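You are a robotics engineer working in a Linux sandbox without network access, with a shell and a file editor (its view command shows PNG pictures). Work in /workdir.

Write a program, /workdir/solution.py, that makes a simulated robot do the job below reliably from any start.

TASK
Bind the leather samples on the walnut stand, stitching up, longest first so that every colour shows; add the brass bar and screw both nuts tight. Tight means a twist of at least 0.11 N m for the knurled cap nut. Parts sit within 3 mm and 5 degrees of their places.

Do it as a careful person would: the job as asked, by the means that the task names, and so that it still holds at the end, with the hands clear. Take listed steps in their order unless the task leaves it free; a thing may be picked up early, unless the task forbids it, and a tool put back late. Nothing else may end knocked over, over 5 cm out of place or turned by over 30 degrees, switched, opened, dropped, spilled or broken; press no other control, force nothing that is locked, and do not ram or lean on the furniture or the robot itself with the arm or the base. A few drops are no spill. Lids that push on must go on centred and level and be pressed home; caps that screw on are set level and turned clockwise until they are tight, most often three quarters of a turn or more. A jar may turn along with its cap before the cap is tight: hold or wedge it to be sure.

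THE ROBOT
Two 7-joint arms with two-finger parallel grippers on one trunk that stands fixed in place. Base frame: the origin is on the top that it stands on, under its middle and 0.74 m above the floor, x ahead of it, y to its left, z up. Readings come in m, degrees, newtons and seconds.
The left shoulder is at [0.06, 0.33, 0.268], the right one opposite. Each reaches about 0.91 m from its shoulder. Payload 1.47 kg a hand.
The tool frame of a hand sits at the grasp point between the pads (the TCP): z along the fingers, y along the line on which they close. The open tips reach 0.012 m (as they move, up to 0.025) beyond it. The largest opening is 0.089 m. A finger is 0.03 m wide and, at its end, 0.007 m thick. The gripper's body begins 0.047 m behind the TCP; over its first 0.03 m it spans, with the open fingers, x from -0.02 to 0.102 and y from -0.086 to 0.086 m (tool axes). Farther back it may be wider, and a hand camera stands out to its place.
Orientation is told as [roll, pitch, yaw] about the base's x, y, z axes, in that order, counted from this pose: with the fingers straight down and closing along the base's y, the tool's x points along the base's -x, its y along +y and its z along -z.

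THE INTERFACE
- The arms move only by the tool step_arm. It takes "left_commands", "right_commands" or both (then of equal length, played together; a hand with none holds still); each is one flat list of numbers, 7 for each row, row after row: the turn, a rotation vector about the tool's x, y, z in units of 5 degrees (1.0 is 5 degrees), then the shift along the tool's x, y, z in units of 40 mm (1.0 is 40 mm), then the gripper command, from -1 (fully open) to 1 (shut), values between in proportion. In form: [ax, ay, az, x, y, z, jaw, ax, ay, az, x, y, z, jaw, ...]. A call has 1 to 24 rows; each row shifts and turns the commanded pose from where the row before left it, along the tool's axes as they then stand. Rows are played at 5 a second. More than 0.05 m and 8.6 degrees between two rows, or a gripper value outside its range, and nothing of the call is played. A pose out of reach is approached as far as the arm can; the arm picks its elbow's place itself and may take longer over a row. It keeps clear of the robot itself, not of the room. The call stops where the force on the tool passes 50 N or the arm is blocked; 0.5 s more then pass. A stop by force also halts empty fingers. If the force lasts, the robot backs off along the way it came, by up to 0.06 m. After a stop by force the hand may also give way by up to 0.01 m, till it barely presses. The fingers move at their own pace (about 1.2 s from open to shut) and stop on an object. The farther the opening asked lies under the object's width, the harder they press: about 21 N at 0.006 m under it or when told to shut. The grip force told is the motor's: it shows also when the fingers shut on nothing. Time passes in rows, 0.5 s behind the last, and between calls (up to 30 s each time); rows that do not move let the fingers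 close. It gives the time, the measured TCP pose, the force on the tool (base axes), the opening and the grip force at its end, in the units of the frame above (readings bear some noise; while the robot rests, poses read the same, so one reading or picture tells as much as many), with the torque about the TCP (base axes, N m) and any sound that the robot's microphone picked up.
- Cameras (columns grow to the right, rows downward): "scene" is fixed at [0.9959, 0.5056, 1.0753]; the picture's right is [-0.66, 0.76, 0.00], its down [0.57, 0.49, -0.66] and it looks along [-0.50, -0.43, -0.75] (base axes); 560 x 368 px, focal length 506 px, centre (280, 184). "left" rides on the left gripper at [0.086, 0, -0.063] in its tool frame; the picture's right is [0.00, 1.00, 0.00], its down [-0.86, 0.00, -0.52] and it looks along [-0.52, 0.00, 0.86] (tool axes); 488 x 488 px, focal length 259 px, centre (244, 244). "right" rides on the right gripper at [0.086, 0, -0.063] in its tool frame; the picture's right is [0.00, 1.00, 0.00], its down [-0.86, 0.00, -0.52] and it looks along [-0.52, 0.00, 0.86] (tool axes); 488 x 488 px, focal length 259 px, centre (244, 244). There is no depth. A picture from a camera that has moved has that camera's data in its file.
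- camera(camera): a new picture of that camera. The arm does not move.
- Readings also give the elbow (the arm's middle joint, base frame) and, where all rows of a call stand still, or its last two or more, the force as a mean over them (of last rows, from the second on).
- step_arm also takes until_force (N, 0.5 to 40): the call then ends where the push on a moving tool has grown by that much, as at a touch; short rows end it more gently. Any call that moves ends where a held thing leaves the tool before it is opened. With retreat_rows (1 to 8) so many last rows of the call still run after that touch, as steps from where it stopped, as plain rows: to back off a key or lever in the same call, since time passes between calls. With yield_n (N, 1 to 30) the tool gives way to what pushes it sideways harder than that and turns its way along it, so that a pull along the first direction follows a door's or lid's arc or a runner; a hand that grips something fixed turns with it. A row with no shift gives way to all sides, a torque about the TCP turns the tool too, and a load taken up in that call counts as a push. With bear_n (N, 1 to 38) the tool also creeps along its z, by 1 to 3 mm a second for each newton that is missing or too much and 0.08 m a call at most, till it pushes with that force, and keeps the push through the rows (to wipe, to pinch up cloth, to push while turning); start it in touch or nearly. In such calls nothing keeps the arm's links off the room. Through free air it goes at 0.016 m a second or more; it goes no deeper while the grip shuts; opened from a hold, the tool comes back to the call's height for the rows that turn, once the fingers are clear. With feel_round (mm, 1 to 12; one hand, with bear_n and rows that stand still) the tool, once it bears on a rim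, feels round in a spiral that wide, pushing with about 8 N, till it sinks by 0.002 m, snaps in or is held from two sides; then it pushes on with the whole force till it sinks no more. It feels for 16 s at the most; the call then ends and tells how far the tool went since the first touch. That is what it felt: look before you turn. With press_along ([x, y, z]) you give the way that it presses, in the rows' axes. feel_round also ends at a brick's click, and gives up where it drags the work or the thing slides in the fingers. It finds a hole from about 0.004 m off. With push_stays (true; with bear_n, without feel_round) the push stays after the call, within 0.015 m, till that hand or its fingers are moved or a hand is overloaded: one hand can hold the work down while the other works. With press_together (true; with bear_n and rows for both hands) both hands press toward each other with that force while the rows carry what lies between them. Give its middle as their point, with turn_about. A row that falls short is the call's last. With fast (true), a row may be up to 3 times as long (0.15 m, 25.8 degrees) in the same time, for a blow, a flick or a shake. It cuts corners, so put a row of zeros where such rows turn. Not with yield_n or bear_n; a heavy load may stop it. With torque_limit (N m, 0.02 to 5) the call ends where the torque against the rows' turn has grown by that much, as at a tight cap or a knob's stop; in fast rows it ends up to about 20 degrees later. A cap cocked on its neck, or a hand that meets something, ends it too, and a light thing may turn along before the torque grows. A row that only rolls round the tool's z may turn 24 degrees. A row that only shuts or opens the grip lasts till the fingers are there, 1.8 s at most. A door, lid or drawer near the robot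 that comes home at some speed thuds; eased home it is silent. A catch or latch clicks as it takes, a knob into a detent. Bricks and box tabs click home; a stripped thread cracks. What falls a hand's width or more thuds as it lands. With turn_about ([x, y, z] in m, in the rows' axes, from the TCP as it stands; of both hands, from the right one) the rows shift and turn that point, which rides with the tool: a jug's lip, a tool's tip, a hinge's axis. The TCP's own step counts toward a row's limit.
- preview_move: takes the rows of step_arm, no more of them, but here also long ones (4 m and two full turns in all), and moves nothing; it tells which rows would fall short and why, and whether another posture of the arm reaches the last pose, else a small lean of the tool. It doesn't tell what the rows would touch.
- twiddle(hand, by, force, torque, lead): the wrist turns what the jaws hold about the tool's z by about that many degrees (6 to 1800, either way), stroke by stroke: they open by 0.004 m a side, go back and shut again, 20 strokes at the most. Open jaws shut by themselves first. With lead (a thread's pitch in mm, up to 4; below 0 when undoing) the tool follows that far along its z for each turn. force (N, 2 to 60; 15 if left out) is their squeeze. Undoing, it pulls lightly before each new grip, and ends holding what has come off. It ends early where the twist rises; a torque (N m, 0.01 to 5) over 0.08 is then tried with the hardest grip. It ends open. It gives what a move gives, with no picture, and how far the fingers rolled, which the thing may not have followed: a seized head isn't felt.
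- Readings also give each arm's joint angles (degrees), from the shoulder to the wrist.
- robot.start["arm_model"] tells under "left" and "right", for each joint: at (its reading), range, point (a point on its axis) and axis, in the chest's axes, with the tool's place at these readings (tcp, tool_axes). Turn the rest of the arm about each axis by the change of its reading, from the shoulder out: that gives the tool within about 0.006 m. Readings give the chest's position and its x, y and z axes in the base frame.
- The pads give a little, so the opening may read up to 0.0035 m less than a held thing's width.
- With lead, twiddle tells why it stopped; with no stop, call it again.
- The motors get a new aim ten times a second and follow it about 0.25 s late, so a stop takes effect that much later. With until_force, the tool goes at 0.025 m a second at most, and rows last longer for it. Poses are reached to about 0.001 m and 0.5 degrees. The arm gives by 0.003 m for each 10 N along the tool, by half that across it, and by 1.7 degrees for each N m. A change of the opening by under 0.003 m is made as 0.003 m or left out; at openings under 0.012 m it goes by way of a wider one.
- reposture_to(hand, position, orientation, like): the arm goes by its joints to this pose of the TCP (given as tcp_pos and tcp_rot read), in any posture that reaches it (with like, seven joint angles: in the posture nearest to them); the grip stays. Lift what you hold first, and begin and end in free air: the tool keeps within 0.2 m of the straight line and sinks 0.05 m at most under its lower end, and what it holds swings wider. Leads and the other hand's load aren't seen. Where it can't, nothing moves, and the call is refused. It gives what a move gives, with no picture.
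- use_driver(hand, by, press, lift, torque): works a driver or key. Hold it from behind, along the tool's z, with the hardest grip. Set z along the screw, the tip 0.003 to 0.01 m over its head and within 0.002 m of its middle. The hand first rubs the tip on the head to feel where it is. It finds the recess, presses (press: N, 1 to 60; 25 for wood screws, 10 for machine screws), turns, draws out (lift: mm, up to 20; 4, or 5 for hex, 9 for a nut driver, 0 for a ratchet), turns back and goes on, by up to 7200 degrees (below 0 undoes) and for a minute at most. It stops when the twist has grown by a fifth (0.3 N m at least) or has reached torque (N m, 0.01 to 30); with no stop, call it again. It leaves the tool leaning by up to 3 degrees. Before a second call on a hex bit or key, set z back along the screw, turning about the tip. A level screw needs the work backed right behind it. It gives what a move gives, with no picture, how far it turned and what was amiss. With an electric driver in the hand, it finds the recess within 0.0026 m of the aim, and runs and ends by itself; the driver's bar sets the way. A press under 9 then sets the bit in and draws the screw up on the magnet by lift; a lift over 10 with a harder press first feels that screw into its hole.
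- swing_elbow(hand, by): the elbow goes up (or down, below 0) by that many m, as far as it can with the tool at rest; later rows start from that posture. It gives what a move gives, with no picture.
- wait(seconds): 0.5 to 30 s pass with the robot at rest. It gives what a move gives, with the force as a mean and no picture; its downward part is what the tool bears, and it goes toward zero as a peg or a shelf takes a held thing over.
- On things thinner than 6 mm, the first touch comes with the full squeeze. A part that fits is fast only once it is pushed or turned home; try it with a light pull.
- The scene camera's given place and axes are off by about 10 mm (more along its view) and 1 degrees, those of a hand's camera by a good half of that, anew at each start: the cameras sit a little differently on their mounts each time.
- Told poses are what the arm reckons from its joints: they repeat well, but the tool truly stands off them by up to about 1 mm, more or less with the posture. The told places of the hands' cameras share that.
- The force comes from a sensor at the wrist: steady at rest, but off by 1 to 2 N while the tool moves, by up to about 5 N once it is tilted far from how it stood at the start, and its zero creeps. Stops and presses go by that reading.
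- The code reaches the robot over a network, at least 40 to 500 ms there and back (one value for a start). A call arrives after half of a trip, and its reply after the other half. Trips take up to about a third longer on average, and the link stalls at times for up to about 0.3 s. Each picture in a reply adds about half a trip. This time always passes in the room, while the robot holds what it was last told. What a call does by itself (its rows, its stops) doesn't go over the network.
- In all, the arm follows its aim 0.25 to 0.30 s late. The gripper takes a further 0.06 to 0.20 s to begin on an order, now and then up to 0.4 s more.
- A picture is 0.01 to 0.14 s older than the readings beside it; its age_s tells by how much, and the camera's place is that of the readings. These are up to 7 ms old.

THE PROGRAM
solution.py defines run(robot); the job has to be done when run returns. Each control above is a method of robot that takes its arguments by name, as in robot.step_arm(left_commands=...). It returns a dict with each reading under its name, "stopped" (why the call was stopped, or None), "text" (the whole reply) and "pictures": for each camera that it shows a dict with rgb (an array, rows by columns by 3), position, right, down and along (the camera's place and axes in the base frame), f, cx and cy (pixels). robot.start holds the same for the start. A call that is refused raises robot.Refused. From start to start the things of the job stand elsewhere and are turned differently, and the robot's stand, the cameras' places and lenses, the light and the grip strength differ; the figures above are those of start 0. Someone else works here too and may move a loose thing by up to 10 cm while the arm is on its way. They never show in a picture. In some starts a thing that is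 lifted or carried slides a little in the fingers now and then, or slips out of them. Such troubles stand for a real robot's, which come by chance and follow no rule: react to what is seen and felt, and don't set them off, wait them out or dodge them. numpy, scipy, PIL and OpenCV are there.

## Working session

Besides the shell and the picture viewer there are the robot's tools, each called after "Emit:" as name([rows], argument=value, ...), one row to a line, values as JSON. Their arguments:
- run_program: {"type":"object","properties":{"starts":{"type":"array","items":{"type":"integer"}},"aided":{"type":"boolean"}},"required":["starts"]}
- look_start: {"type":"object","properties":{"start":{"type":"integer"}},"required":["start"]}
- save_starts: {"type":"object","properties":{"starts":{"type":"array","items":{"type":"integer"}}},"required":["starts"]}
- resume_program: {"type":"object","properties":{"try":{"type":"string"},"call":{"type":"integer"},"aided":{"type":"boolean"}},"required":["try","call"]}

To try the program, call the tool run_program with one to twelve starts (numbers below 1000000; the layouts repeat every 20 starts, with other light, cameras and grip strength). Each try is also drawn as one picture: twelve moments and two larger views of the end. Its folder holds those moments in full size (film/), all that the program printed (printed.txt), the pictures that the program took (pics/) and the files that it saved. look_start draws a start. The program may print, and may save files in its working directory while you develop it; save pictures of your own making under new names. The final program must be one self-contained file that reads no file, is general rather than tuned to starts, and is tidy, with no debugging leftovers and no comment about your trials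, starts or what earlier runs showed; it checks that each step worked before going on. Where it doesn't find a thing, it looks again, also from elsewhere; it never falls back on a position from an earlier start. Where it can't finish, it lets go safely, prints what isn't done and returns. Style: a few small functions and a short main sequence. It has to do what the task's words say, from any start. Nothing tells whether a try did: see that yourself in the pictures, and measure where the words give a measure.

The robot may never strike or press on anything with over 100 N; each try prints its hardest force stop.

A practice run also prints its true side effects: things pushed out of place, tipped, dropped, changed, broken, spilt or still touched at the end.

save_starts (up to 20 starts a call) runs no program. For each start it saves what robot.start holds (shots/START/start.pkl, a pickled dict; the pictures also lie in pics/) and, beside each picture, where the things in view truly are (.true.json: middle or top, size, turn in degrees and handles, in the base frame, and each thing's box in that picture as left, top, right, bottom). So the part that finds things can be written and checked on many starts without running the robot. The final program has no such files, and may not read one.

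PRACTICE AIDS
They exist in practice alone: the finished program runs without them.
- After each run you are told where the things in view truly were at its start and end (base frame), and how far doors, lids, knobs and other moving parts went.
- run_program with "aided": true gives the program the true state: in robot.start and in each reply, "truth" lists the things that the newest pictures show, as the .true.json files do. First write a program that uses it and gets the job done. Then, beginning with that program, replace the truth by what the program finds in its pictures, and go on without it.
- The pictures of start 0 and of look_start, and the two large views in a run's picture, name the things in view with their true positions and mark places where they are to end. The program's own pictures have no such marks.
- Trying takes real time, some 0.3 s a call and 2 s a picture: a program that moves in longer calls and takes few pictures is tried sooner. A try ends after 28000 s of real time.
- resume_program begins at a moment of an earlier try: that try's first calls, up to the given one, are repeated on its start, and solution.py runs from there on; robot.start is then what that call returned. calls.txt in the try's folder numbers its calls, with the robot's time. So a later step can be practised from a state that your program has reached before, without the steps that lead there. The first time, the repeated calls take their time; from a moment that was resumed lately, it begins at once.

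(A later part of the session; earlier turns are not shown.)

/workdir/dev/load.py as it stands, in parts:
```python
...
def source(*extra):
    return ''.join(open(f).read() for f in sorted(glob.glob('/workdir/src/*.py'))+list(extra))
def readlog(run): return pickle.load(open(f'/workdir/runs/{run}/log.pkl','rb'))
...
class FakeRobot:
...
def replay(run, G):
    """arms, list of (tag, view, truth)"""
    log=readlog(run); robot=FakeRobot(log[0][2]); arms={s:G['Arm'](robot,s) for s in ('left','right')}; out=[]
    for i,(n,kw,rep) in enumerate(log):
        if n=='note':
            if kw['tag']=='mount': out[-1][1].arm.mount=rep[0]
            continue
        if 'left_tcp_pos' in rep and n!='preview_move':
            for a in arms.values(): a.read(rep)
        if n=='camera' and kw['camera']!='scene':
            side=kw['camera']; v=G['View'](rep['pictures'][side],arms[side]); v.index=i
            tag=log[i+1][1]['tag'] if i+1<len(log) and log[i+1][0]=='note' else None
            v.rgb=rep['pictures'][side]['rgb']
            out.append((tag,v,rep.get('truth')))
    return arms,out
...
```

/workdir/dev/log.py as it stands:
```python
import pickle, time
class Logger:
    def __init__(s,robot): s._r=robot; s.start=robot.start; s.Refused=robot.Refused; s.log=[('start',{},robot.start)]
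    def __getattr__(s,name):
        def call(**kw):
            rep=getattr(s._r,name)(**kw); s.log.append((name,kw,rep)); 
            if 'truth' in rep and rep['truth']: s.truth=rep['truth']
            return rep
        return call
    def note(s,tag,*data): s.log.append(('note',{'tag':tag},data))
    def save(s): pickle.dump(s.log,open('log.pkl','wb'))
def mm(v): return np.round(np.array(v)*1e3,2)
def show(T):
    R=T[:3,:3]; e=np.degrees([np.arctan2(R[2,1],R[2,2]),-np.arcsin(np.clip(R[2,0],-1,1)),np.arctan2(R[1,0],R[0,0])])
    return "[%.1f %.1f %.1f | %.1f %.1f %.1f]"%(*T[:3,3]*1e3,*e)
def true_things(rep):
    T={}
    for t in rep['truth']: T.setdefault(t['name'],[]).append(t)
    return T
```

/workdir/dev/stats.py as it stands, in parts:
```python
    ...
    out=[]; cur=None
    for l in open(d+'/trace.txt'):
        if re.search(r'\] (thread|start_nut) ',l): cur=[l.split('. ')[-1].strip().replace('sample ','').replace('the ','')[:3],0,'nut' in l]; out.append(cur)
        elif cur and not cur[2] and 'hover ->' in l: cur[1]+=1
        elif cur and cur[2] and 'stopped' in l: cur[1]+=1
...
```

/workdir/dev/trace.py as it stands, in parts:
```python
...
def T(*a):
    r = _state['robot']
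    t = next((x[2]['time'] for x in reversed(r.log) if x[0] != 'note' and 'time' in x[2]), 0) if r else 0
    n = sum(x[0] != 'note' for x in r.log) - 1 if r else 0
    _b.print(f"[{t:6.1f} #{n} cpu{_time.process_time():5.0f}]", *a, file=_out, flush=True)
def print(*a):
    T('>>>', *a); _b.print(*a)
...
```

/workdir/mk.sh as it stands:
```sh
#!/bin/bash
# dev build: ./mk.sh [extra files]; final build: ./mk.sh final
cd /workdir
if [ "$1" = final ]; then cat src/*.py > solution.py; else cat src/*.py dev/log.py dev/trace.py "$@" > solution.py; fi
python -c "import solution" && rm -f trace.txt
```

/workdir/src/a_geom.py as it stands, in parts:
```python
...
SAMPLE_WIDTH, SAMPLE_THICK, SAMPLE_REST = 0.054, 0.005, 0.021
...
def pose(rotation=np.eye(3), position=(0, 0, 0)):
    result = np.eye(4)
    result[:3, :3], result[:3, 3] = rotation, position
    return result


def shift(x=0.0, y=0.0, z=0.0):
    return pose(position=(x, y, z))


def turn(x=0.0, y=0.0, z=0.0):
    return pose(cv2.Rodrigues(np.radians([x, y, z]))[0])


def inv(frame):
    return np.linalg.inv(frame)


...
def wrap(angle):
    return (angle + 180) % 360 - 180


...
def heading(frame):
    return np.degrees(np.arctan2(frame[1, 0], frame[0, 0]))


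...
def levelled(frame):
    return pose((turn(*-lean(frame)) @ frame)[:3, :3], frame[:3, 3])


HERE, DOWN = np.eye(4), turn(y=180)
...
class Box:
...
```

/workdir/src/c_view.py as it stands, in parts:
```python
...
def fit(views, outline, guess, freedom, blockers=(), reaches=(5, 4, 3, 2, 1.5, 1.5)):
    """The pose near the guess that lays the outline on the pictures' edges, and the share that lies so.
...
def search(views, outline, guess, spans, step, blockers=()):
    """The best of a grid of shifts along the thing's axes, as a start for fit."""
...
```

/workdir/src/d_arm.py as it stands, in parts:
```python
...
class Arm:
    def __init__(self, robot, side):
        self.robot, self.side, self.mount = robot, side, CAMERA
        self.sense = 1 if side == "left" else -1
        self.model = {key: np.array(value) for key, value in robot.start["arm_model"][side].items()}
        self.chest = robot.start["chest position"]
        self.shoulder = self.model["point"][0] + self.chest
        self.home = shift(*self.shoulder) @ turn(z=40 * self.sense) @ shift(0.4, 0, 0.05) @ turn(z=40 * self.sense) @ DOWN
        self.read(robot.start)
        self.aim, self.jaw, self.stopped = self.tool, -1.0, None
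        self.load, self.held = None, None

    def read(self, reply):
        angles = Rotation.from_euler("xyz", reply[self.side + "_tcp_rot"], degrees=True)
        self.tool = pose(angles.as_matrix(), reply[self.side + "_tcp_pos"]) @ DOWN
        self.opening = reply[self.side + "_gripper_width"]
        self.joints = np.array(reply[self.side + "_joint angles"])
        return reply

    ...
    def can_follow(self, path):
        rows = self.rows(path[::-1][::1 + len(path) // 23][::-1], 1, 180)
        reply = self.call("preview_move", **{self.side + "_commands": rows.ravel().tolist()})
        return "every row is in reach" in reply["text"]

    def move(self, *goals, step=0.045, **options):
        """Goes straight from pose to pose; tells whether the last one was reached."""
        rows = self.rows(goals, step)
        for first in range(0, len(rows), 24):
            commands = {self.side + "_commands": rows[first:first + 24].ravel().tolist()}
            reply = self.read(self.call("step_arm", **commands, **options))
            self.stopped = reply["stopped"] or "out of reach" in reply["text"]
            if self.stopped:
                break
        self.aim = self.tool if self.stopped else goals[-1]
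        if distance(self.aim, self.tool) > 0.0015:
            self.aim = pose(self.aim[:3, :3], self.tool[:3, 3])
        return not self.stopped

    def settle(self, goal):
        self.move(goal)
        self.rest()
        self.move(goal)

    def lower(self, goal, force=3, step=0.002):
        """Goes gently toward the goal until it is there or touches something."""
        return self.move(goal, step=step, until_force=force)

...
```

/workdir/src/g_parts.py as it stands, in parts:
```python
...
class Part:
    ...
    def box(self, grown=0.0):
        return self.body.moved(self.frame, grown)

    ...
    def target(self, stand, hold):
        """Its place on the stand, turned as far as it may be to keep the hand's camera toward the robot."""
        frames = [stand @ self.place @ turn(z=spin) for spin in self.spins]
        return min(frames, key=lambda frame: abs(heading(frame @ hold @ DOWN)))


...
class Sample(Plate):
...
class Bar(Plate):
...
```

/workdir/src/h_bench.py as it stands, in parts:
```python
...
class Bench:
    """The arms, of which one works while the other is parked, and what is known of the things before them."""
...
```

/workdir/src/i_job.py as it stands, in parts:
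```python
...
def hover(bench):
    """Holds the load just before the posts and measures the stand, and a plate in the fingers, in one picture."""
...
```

View /workdir/m.png

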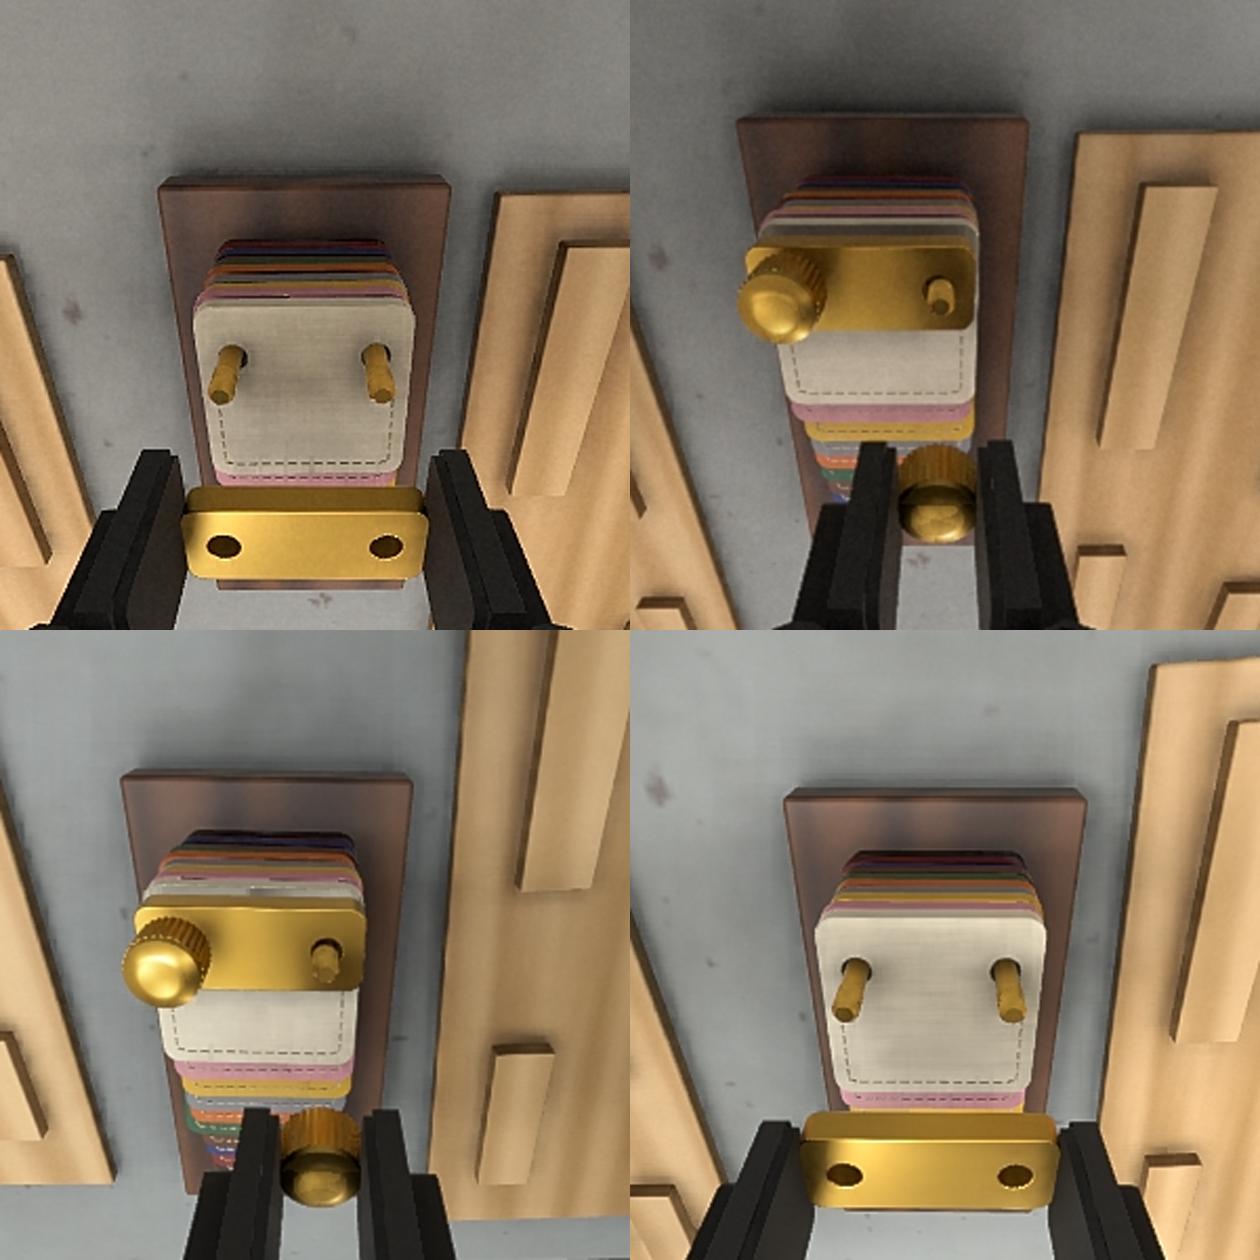

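```bash
cd /workdir; cat > /tmp/r12.py <<'E'
import sys,re,pickle; sys.path.insert(0,'/workdir')
from dev.load import *
exec(source('/workdir/dev/log.py'))
def P(txt):
    n=[float(x) for x in re.search(r'\[(-?[\d.]+) (-?[\d.]+) (-?[\d.]+) \| (-?[\d.]+) (-?[\d.]+) (-?[\d.]+)\]',txt).groups()]
    return pose(Rotation.from_euler('xyz',n[3:],degrees=True).as_matrix(),np.array(n[:3])/1e3)
bar=Bar(); parts=[Sample(k) for k in range(10)]; out=[]
for d in sorted(glob.glob('/workdir/runs/019*')):
    run=d.split('/')[-1]; L=open(d+'/trace.txt').read().split('\n'); log=readlog(run); idx=[i for i,x in enumerate(log) if x[0]!='note']
    arms,V=replay(run,globals()); what=None
    for i,l in enumerate(L):
        if re.search(r'\] (thread|start_nut) ',l): what=l.split('. ')[-1].strip()
        if 'hover ->' in l and what=='the bar':
            c=int(re.search(r'#(\d+)',l).group(1)); v=next(v for _,v,_ in V if v.index==idx[c]); f=P(L[i-2]); st=P(L[i-1]); seat=P(l)
            n,kw,r=log[idx[c+4]]; side=v.arm.side; a=Arm(FakeRobot(log[0][2]),side); a.read(r)
            ok=not r['stopped']; held=inv(v.tool)@f
            o=(inv(st)@a.tool@held@shift(z=-0.008))
            res=[]
            for fr,g in (((1,5,1,.005,.001,.003),f),((0,0,1,.005,.001,.003),levelled(f))):
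                f2,s2=fit([v],bar.outline,g,fr); o2=inv(st)@a.tool@inv(v.tool)@f2@shift(z=-0.008); res.append(mm(o2[:3,3]).round(1))
            print(run[9:].ljust(2),side[0],'OK ' if ok else 'no ',mm(o[:3,3]).round(1),round(wrap(2*heading(o))/2,1),'held',mm(held[:3,3]).round(1),'lvl',res[1])
            out.append((run,v,f,st))
pickle.dump([(r,v.index,f,st) for r,v,f,st in out],open('/tmp/barh.pkl','wb'))
E
python /tmp/r12.py
```

```text
1  r OK  [ 0.2 -0.3 82. ] 0.1 held [ 1.  0. 15.] lvl [-0.5 -0.3 82.6]
13 r OK  [-0.1  0.2 80.7] 0.1 held [ 0.3 -0.  15.8] lvl [-0.2  0.2 80.6]
2  r no  [-0.2 -0.1 85.8] -0.1 held [-1.9  0.  16.8] lvl [-0.2 -0.  85.8]
2  r no  [-0.6  0.2 86. ] -0.1 held [-1.8 -0.  16.6] lvl [-1.3  0.  86.5]
2  r no  [-0.7  0.1 85.8] 0.1 held [-1.8 -0.  16.7] lvl [-1.3  0.  86.2]
2  r OK  [ 0.4 -0.5 81.3] -0.0 held [ 0.  -0.  15.1] lvl [ 0.5 -0.5 81.3]
3  r no  [ 0.8  0.8 85.1] 0.1 held [-0.6 -0.2 17.8] lvl [ 0.9  0.9 84.9]
3  r no  [ 0.1 -0.2 85.5] -0.2 held [-0.5 -0.2 17.7] lvl [-0.2 -0.3 85.7]
3  r OK  [-0.8  0.3 81.2] 0.2 held [ 1.6 -0.1 15.9] lvl [-1.2  0.3 81.6]
5  r no  [ 0.4 -0.2 83. ] -0.1 held [ 0.9 -0.  19. ] lvl [ 0.6 -0.2 83. ]
5  r no  [-0.4  0.5 86.6] 0.2 held [ 0.5 -0.  19. ] lvl [-0.8  0.5 86.4]
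5  r no  [-1.   0.5 86.1] 0.2 held [ 0.4 -0.1 19.1] lvl [-0.1  0.5 85.7]
5  r no  [ 1.   0.4 85.4] 0.1 held [ 0.4 -0.  19.2] lvl [ 0.9  0.5 85.5]
5  r no  [-0.5 -1.2 86.1] -0.3 held [ 0.3 -0.  19.3] lvl [-0.5 -1.1 86.2]
5  r no  [-0.6  1.5 86.4] 0.3 held [ 0.6 -0.1 19. ] lvl [-0.6  1.5 86.3]
5  r no  [-0.2 -1.3 86.6] -0.0 held [ 0.4 -0.2 19. ] lvl [-1.4 -1.3 87.5]
5  r no  [ 1.   1.6 85.6] -0.1 held [ 0.7  0.  18.9] lvl [ 1.8  1.4 85.2]
5  l no  [ 0.6 -0.4 82.4] 0.1 held [-1.3  0.  15.8] lvl [ 0.3 -0.5 82.6]
5  l no  [-0.2 -0.1 85.5] -0.1 held [-1.6  0.  16.1] lvl [-0.1 -0.2 85.5]
5  l no  [-0.9 -0.1 85.2] -0.1 held [-2.  -0.  16.2] lvl [-0.7 -0.  85. ]
5  l no  [ 1.6 -0.4 87.1] -0.2 held [-0.5 -0.  14.8] lvl [ 0.3 -0.5 87.1]
5  l no  [-0.2 -0.7 85.9] -0.1 held [-0.2  0.1 14.9] lvl [ 0.8 -0.8 86.2]
5  l no  [-0.6  0.4 85.6] 0.0 held [-1.6 -0.1 15.8] lvl [-0.   0.5 85.2]
5  l no  [ 1.2 -1.1 84.8] -0.0 held [-1.6 -0.  15.9] lvl [ 1.  -1.1 85. ]
5  l no  [ 0.7  0.7 85.2] -0.1 held [-1.8  0.  16. ] lvl [ 0.3  0.7 85.5]
5  l no  [-0.4 -0.3 85.3] -0.2 held [ 7.5  0.  17.5] lvl [-0.5 -0.2 85.4]
5  l no  [-0.2 -0.4 85.8] 0.2 held [ 8.   0.1 17.2] lvl [-0.3 -0.3 85.9]
5  l no  [-0.6 -0.6 86.4] -0.2 held [ 8.3 -0.  16.8] lvl [-0.9 -0.6 86.6]
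5  l OK  [ 0.5  0.3 81.2] -0.1 held [ 7.8  0.  17.2] lvl [ 1.   0.3 80.9]
6  l no  [-0.4 -0.6 85.6] -0.1 held [-9.5  0.1 15.6] lvl [-0.1 -0.7 85.4]
6  l no  [ 0.1 -0.4 86. ] 0.3 held [-9.4  0.  15.6] lvl [ 0.1 -0.4 86.1]
6  l no  [-0.7 -0.2 86. ] -0.1 held [-9.6  0.  15.7] lvl [-0.3 -0.2 85.8]
6  l no  [ 1.6 -0.2 83.9] -0.0 held [-9.8  0.1 15.8] lvl [ 1.5 -0.2 84. ]
6  l no  [-0.7 -1.3 85.8] -0.2 held [-9.5  0.1 15.6] lvl [-0.6 -1.3 85.8]
6  l no  [-0.3  0.6 85.7] -0.0 held [-9.8  0.  15.8] lvl [-0.5  0.7 85.8]
6  l no  [ 0.7 -1.4 85.1] -0.0 held [-9.6  0.1 15.7] lvl [ 0.8 -1.3 85. ]
6  l no  [ 0.4  0.9 85.6] 0.0 held [-9.6  0.1 15.6] lvl [ 0.3  0.8 85.6]
6  l OK  [-0.4 -0.5 81.9] -0.0 held [-0.8  0.1 16. ] lvl [-0.4 -0.7 81.9]
7  r no  [-0.1  0.3 85.9] -0.0 held [-1.3  0.2 16.6] lvl [-0.7  0.2 86.3]
7  r no  [ 0.7  0.2 84.8] 0.0 held [-0.9  0.  16.2] lvl [ 0.5  0.2 85. ]
7  r no  [-1.3  0.3 85.9] -0.0 held [-1.   0.1 16.3] lvl [-0.5  0.2 85.2]
7  r OK  [ 1.2 -0.2 81.6] -0.1 held [-1.3 -0.  16.5] lvl [ 1.  -0.2 81.7]
```

```bash
cd /workdir; cat > dev/state.py <<'E'
"""python dev/state.py RUN CALL -> writes dev/st.py holding the bench state as of that call (from the trace)"""
import sys,re; sys.path.insert(0,'/workdir')
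from dev.load import *
exec(source('/workdir/dev/log.py'))
run,call=sys.argv[1],int(sys.argv[2])
def P(txt):
    n=[float(x) for x in re.search(r'\[(-?[\d.]+) (-?[\d.]+) (-?[\d.]+) \| (-?[\d.]+) (-?[\d.]+) (-?[\d.]+)\]',txt).groups()]
    return pose(Rotation.from_euler('xyz',n[3:],degrees=True).as_matrix(),np.array(n[:3])/1e3)
log=readlog(run); arms,V=replay(run,globals()); S=dict(boards=[],samples={},bound=-1,spots=[],side='left'); names=[]
for l in open(f'/workdir/runs/{run}/trace.txt'):
    m=re.search(r'#(\d+)',l)
    if not m or int(m.group(1))>call: continue
    if 'level_mount ->' in l: S['stand']=P(l)
    if 'find_board ->' in l: S['boards'].append(P(l))
    m=re.search(r'\]     sample (\d+) @',l)
    if m and int(m.group(1)) not in S['samples']: S['samples'][int(m.group(1))]=P(l)
    m=re.search(r'\] (bind|fasten) \. ([^@\n]*)',l)
    if m and m.group(2).strip() not in names: names.append(m.group(2).strip())
    m=re.search(r'picture \d+ (left|right)',l)
    if m: S['side']=m.group(1)
S['bound']=len(names)-1; S['mounts']={s:a.mount for s,a in arms.items()}; S['model']=log[0][2]['arm_model']
calls=[x for x in log if x[0]!='note']; S['jaw']={s:-1.0 for s in arms}; S['reads']={}
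for n,kw,r in calls[:call+1]:
    for s in arms:
        if n=='step_arm' and s+'_commands' in kw: S['jaw'][s]=kw[s+'_commands'][-1]
    if 'left_tcp_pos' in r and n!='preview_move': S['reads']={k:v for k,v in r.items() if k not in('pictures','truth','text','arm_model')}
open('/workdir/dev/st.py','w').write('\nSTATE = '+repr(pickle.dumps(S))+'''
def restore(robot):
    S = pickle.loads(STATE); robot.start = dict(S['reads'], arm_model=S['model']); robot.log[0] = ('start', {}, robot.start)
    b = Bench(robot); b.stand = S['stand']; b.boards = S['boards']; b.bound = b.parts[:S['bound']]
    for a in b.arms: a.mount = S['mounts'][a.side]; a.jaw = S['jaw'][a.side]
    b.arm = b.arms[S['side'] == 'right']
    for k, s in enumerate(b.samples):
        s.frame = S['samples'][k + 1]; middle = shift(*s.box().frame[:2, 3]) @ turn(z=heading(s.frame))
        b.pedestals.append(Box(middle, (0.008 - s.length / 2, s.length / 2 - 0.008), (-0.012, 0.012), (0, SAMPLE_REST - SAMPLE_THICK)))
        if s in b.bound: s.frame = None
    return b
def truly(robot, word):
    return [(mm(t['centre']).tolist(), t['yaw'], t['tilt']) for t in robot.truth if word in t['name']]
''')
print(S['bound'],S['side'],S['jaw'])
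E
grep -E "pick_up -> True the" runs/019_start2/trace.txt runs/019_start13/trace.txt | cut -c1-100; python dev/state.py 019_start13 630
cat > dev/x1.py <<'E'
def experiment(robot):
    b = restore(robot); arm = b.arm; nut = b.parts[12]
    arm.load, arm.held = nut, inv(shift(z=0.0297) @ DOWN)
    arm.held = inv(arm.tool) @ shift(*arm.tool[:2, 3], 0.0085)
    for off in ((0.0015, 0), (-0.002, 0.001), (0.003, -0.001), (0, 0.002), (0.001, -0.001)):
        b.stand = shift(0.2553, 0.0663) @ turn(z=-4)
        hover(b); T('truth', truly(robot, 'stand'), truly(robot, 'nut'))
        b.stand = shift(0.2553, 0.0663) @ turn(z=-4)
        seat = nut.target(b.stand, inv(arm.held)) @ inv(arm.held)
        arm.settle(shift(*off, 0.015) @ seat); arm.lower(shift(z=-0.016) @ arm.aim); T('touch', show(arm.tool))
        r = arm.read(robot.step_arm(**{arm.side + '_commands': [0, 0, 0, 0, 0, 0, arm.jaw] * 3}, bear_n=4, feel_round=4)); arm.aim = arm.tool
        T(off, show(arm.tool), mm(arm.opening), r['stopped'], [l for l in r['text'].split('\n') if not l.startswith(('left_', 'right_', 'chest', 'time'))], r[arm.side + '_contact_force'])
        arm.move(shift(z=0.015) @ arm.aim, step=0.005)
    hover(b); T('truth', truly(robot, 'stand'), truly(robot, 'nut'))
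E
./mk.sh dev/st.py dev/x1.py
```

```text
runs/019_start2/trace.txt:[ 441.4 #356 cpu   24]   pick_up -> True the bar
runs/019_start2/trace.txt:[ 526.6 #432 cpu   28]   pick_up -> True the first nut
runs/019_start2/trace.txt:[ 753.2 #482 cpu   30]   pick_up -> True the second nut
runs/019_start13/trace.txt:[ 590.5 #422 cpu   27]   pick_up -> True the bar
runs/019_start13/trace.txt:[ 668.3 #482 cpu   33]   pick_up -> True the first nut
runs/019_start13/trace.txt:[ 707.9 #509 cpu   37]   pick_up -> True the first nut
runs/019_start13/trace.txt:[ 752.4 #540 cpu   40]   pick_up -> True the first nut
runs/019_start13/trace.txt:[ 994.5 #598 cpu   45]   pick_up -> True the second nut
runs/019_start13/trace.txt:[1042.0 #630 cpu   49]   pick_up -> True the second nut
runs/019_start13/trace.txt:[1225.3 #775 cpu   53]   pick_up -> True the second nut
12 left {'left': 0.8198198198198198, 'right': -0.4864864864864864}
```

Emit:
resume_program(try="019_start13", call=630, aided=true)

```text
start 13: the program ran to its end; ended at 1152 s after 60 calls; force stops 0; side effects: card nut1 is still touched; picture: runs/020_start13/film.png
truly, at the start (base frame, m): walnut sample stand middle [0.32, 0.062, 0.044], turned 86.0 degrees; black leather sample middle [0.228, 0.245, 0.019], turned 90.0 degrees; red leather sample middle [0.186, -0.054, 0.019], turned 88.0 degrees; blue leather sample middle [0.175, -0.218, 0.019], turned 88.0 degrees; brown leather sample middle [0.211, 0.163, 0.019], turned 90.0 degrees; green leather sample middle [0.166, -0.136, 0.019], turned 88.0 degrees; orange leather sample middle [0.331, -0.141, 0.019], turned 88.0 degrees; grey leather sample middle [0.375, 0.163, 0.019], turned 90.0 degrees; yellow leather sample middle [0.337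, -0.224, 0.019], turned 88.0 degrees; pink leather sample middle [0.347, -0.06, 0.019], turned 88.0 degrees; cream leather sample middle [0.388, 0.245, 0.019], turned 90.0 degrees; brass binding bar middle [0.201, 0.327, 0.012], turned 90.0 degrees; knurled cap nut middle [0.334, 0.239, 0.015], turned 20.0 degrees; knurled cap nut middle [0.302, 0.374, 0.007], turned -174.0 degrees; short divider middle [0.391, -0.328, 0.025], turned -180.0 degrees; short divider middle [0.391, -0.37, 0.025], turned -180.0 degrees
truly, at the end (base frame, m): walnut sample stand middle [0.317, 0.066, 0.044], turned 85.0 degrees; black leather sample middle [0.313, 0.067, 0.022], turned 85.0 degrees; red leather sample middle [0.309, 0.067, 0.026], turned 84.0 degrees; blue leather sample middle [0.302, 0.067, 0.031], turned 84.0 degrees; brown leather sample middle [0.298, 0.068, 0.036], turned 84.0 degrees; green leather sample middle [0.292, 0.066, 0.041], turned 82.0 degrees; orange leather sample middle [0.286, 0.068, 0.046], turned 85.0 degrees; grey leather sample middle [0.281, 0.069, 0.051], turned 84.0 degrees; yellow leather sample middle [0.276, 0.07, 0.056], turned 85.0 degrees; pink leather sample middle [0.27, 0.071, 0.061], turned 85.0 degrees; cream leather sample middle [0.265, 0.071, 0.066], turned 84.0 degrees; brass binding bar middle [0.252, 0.072, 0.073], turned -95.0 degrees; knurled cap nut middle [0.25, 0.054, 0.084], turned -112.0 degrees; knurled cap nut middle [0.285, 0.082, 0.112], turned 105.0 degrees; sample board middle [0.296, 0.245, 0.008], turned 90.0 degrees; sample board middle [0.256, -0.139, 0.008], turned 88.0 degrees
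```

```bash
cd /workdir; cat runs/020_start13/trace.txt | head -80; cat dev/x1.py; wc -l src/*.py; cat mk.sh
```

```text
[1047.4 #5 cpu    1]     picture 1 left [286.7 82.8 135.2 | 180.0 -0.2 176.0]
[1047.4 #5 cpu    1]   refit -> ([254.6 66.2 0.1 | -0.0 0.0 -4.1], 0.851)
[1047.4 #5 cpu    1]   hover -> [255.9 84.2 106.0 | 179.9 -0.2 176.0]
[1047.4 #5 cpu    1] truth [([320.0, 62.0, 44.0], 86.0, 0)] [([320.0, 62.0, 44.0], 86.0, 0), ([254.0, 49.0, 84.0], -111.0, 0), ([287.0, 83.0, 112.0], 91.0, 0)]
[1052.6 #9 cpu    1]     stopped left stopped in row 4 (left hand): the force on the too [258.5 84.5 117.2 | 179.9 -0.1 176.0] goal [258.1 84.3 104.9 | 179.9 -0.2 176.1]
[1052.6 #9 cpu    1] touch [258.5 84.5 117.2 | 179.9 -0.1 176.0]
[1060.6 #10 cpu    1] (0.0015, 0) [257.5 85.2 112.2 | -179.5 0.0 175.5] 17.3 stopped in row 3 (left hand): it sank and bears again, or is held from two sides; the commanded pose is now the measured one ["left joints allow a turn about the tool's z of: [100.0, -300.0]", 'the left tool went since the first touch: [-0.0013, 0.0004, -0.005]', 'stopped in row 3 (left hand): it sank and bears again, or is held from two sides; the commanded pose is now the measured one'] [-0.7, 0.3, 0.2]
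[1066.2 #16 cpu    1]     picture 2 left [286.4 82.3 135.4 | -180.0 -0.3 175.9]
[1066.2 #16 cpu    1]   refit -> ([257.7 67.7 0.1 | 0.0 -0.0 -4.4], 0.843)
[1066.2 #16 cpu    1]   hover -> [259.0 85.7 106.0 | 179.9 -0.2 175.7]
[1066.2 #16 cpu    1] truth [([319.0, 63.0, 44.0], 86.0, 0)] [([319.0, 63.0, 44.0], 86.0, 0), ([253.0, 50.0, 84.0], -111.0, 0), ([286.0, 82.0, 113.0], 94.0, 1)]
[1071.3 #20 cpu    1]     stopped left stopped in row 4 (left hand): the force on the too [254.7 85.1 116.7 | 180.0 -0.3 176.0] goal [254.6 85.3 104.9 | 179.9 -0.2 176.1]
[1071.3 #20 cpu    1] touch [254.7 85.1 116.7 | 180.0 -0.3 176.0]
[1077.2 #21 cpu    1] (-0.002, 0.001) [256.2 85.7 112.1 | 179.2 -0.4 176.1] 17.3 stopped in row 3 (left hand): it sank and bears again, or is held from two sides; the commanded pose is now the measured one ["left joints allow a turn about the tool's z of: [100.0, -300.0]", 'the left tool went since the first touch: [0.0015, 0.0005, -0.0046]', 'stopped in row 3 (left hand): it sank and bears again, or is held from two sides; the commanded pose is now the measured one'] [0.5, 0.6, 0.1]
[1083.0 #27 cpu    1]     picture 3 left [286.6 82.3 135.3 | 179.9 -0.5 176.1]
[1083.0 #27 cpu    1]   refit -> ([255.7 68.8 -0.0 | -0.0 0.0 -4.5], 0.813)
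[1083.0 #27 cpu    1]   hover -> [257.1 86.7 105.9 | 179.9 -0.2 175.6]
[1083.0 #27 cpu    1] truth [([317.0, 64.0, 44.0], 86.0, 0)] [([317.0, 64.0, 44.0], 86.0, 0), ([251.0, 51.0, 84.0], -111.0, 0), ([286.0, 83.0, 113.0], 96.0, 2)]
[1088.1 #31 cpu    1]     stopped left stopped in row 4 (left hand): the force on the too [259.9 83.3 116.8 | 179.8 -0.2 176.1] goal [259.6 83.3 104.9 | 179.9 -0.2 176.1]
[1088.1 #31 cpu    1] touch [259.9 83.3 116.8 | 179.8 -0.2 176.1]
[1100.0 #32 cpu    1] (0.003, -0.001) [256.6 87.3 111.8 | 179.5 -0.3 176.1] 17.3 stopped in row 3 (left hand): it sank and bears again, or is held from two sides; the commanded pose is now the measured one ["left joints allow a turn about the tool's z of: [100.0, -300.0]", 'the left tool went since the first touch: [-0.0033, 0.0039, -0.0048]', 'stopped in row 3 (left hand): it sank and bears again, or is held from two sides; the commanded pose is now the measured one'] [0.4, 0.4, 0.4]
[1105.8 #38 cpu    1]     picture 4 left [286.5 81.9 135.2 | 179.9 -0.1 176.1]
[1105.8 #38 cpu    1]   refit -> ([255.7 70.4 0.0 | 0.0 -0.0 -5.0], 0.800)
[1105.8 #38 cpu    1]   hover -> [257.3 88.3 105.9 | 179.9 -0.2 175.1]
[1105.8 #38 cpu    1] truth [([317.0, 65.0, 44.0], 85.0, 0)] [([317.0, 65.0, 44.0], 85.0, 0), ([251.0, 53.0, 84.0], -111.0, 0), ([285.0, 82.0, 113.0], 106.0, 0)]
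[1110.9 #42 cpu    1]     stopped left stopped in row 5 (left hand): the force on the too [256.0 85.4 116.4 | 180.0 -0.3 175.9] goal [256.6 86.3 104.9 | 179.9 -0.2 176.1]
[1110.9 #42 cpu    1] touch [256.0 85.4 116.4 | 180.0 -0.3 175.9]
[1119.7 #43 cpu    1] (0, 0.002) [256.1 88.2 111.4 | 179.7 -0.5 176.5] 17.3 stopped in row 3 (left hand): it sank and bears again, or is held from two sides; the commanded pose is now the measured one ["left joints allow a turn about the tool's z of: [100.0, -300.0]", 'the left tool went since the first touch: [-0.0001, 0.0029, -0.0049]', 'stopped in row 3 (left hand): it sank and bears again, or is held from two sides; the commanded pose is now the measured one'] [0.2, -0.3, 0.1]
[1125.7 #49 cpu    1]     picture 5 left [286.6 82.2 134.7 | 179.7 -0.4 175.9]
[1125.7 #49 cpu    1]   refit -> ([255.1 71.3 0.5 | 0.0 0.0 -5.3], 0.781)
[1125.7 #49 cpu    1]   hover -> [256.8 89.2 106.4 | 179.9 -0.2 174.8]
[1125.7 #49 cpu    1] truth [([317.0, 66.0, 44.0], 85.0, 0)] [([317.0, 66.0, 44.0], 85.0, 0), ([250.0, 54.0, 84.0], -112.0, 0), ([285.0, 83.0, 113.0], 105.0, 0)]
[1130.9 #53 cpu    1]     stopped left stopped in row 5 (left hand): the force on the too [257.4 83.3 115.9 | -180.0 -0.2 176.0] goal [257.6 83.3 104.9 | 179.9 -0.2 176.1]
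[1130.9 #53 cpu    1] touch [257.4 83.3 115.9 | -180.0 -0.2 176.0]
[1145.3 #54 cpu    1] (0.001, -0.001) [263.4 75.5 113.0 | 179.7 -0.8 176.4] 17.3 stopped in row 3 (left hand): it sank and bears again, or is held from two sides; the commanded pose is now the measured one ["left joints allow a turn about the tool's z of: [100.0, -300.0]", 'the left tool went since the first touch: [0.006, -0.0077, -0.0029]', 'stopped in row 3 (left hand): it sank and bears again, or is held from two sides; the commanded pose is now the measured one'] [-0.4, 1.4, 3.1]
[1151.1 #60 cpu    2]     picture 6 left [286.4 81.9 133.9 | 179.7 0.0 176.2]
[1151.1 #60 cpu    2]   refit -> ([255.2 71.4 -0.1 | -0.0 0.0 -5.4], 0.778)
[1151.1 #60 cpu    2]   hover -> [256.8 89.4 105.8 | 179.9 -0.2 174.7]
[1151.1 #60 cpu    2] truth [([317.0, 66.0, 44.0], 85.0, 0)] [([317.0, 66.0, 44.0], 85.0, 0), ([250.0, 54.0, 84.0], -112.0, 0), ([285.0, 82.0, 112.0], 105.0, 1)]
[1151.1 #60 cpu    2] end
def experiment(robot):
    b = restore(robot); arm = b.arm; nut = b.parts[12]
    arm.load, arm.held = nut, inv(shift(z=0.0297) @ DOWN)
    arm.held = inv(arm.tool) @ shift(*arm.tool[:2, 3], 0.0085)
    for off in ((0.0015, 0), (-0.002, 0.001), (0.003, -0.001), (0, 0.002), (0.001, -0.001)):
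        b.stand = shift(0.2553, 0.0663) @ turn(z=-4)
        hover(b); T('truth', truly(robot, 'stand'), truly(robot, 'nut'))
        b.stand = shift(0.2553, 0.0663) @ turn(z=-4)
        seat = nut.target(b.stand, inv(arm.held)) @ inv(arm.held)
        arm.settle(shift(*off, 0.015) @ seat); arm.lower(shift(z=-0.016) @ arm.aim); T('touch', show(arm.tool))
        r = arm.read(robot.step_arm(**{arm.side + '_commands': [0, 0, 0, 0, 0, 0, arm.jaw] * 3}, bear_n=4, feel_round=4)); arm.aim = arm.tool
        T(off, show(arm.tool), mm(arm.opening), r['stopped'], [l for l in r['text'].split('\n') if not l.startswith(('left_', 'right_', 'chest', 'time'))], r[arm.side + '_contact_force'])
        arm.move(shift(z=0.015) @ arm.aim, step=0.005)
    hover(b); T('truth', truly(robot, 'stand'), truly(robot, 'nut'))
  156 src/a_geom.py
   75 src/b_shapes.py
  115 src/c_view.py
  151 src/d_arm.py
  130 src/e_find.py
  104 src/f_brass.py
  110 src/g_parts.py
  175 src/h_bench.py
  283 src/i_job.py
 1299 total
#!/bin/bash
# dev build: ./mk.sh [extra files]; final build: ./mk.sh final
cd /workdir
if [ "$1" = final ]; then cat src/*.py > solution.py; else cat src/*.py dev/log.py dev/trace.py "$@" > solution.py; fi
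python -c "import solution" && rm -f trace.txt
```

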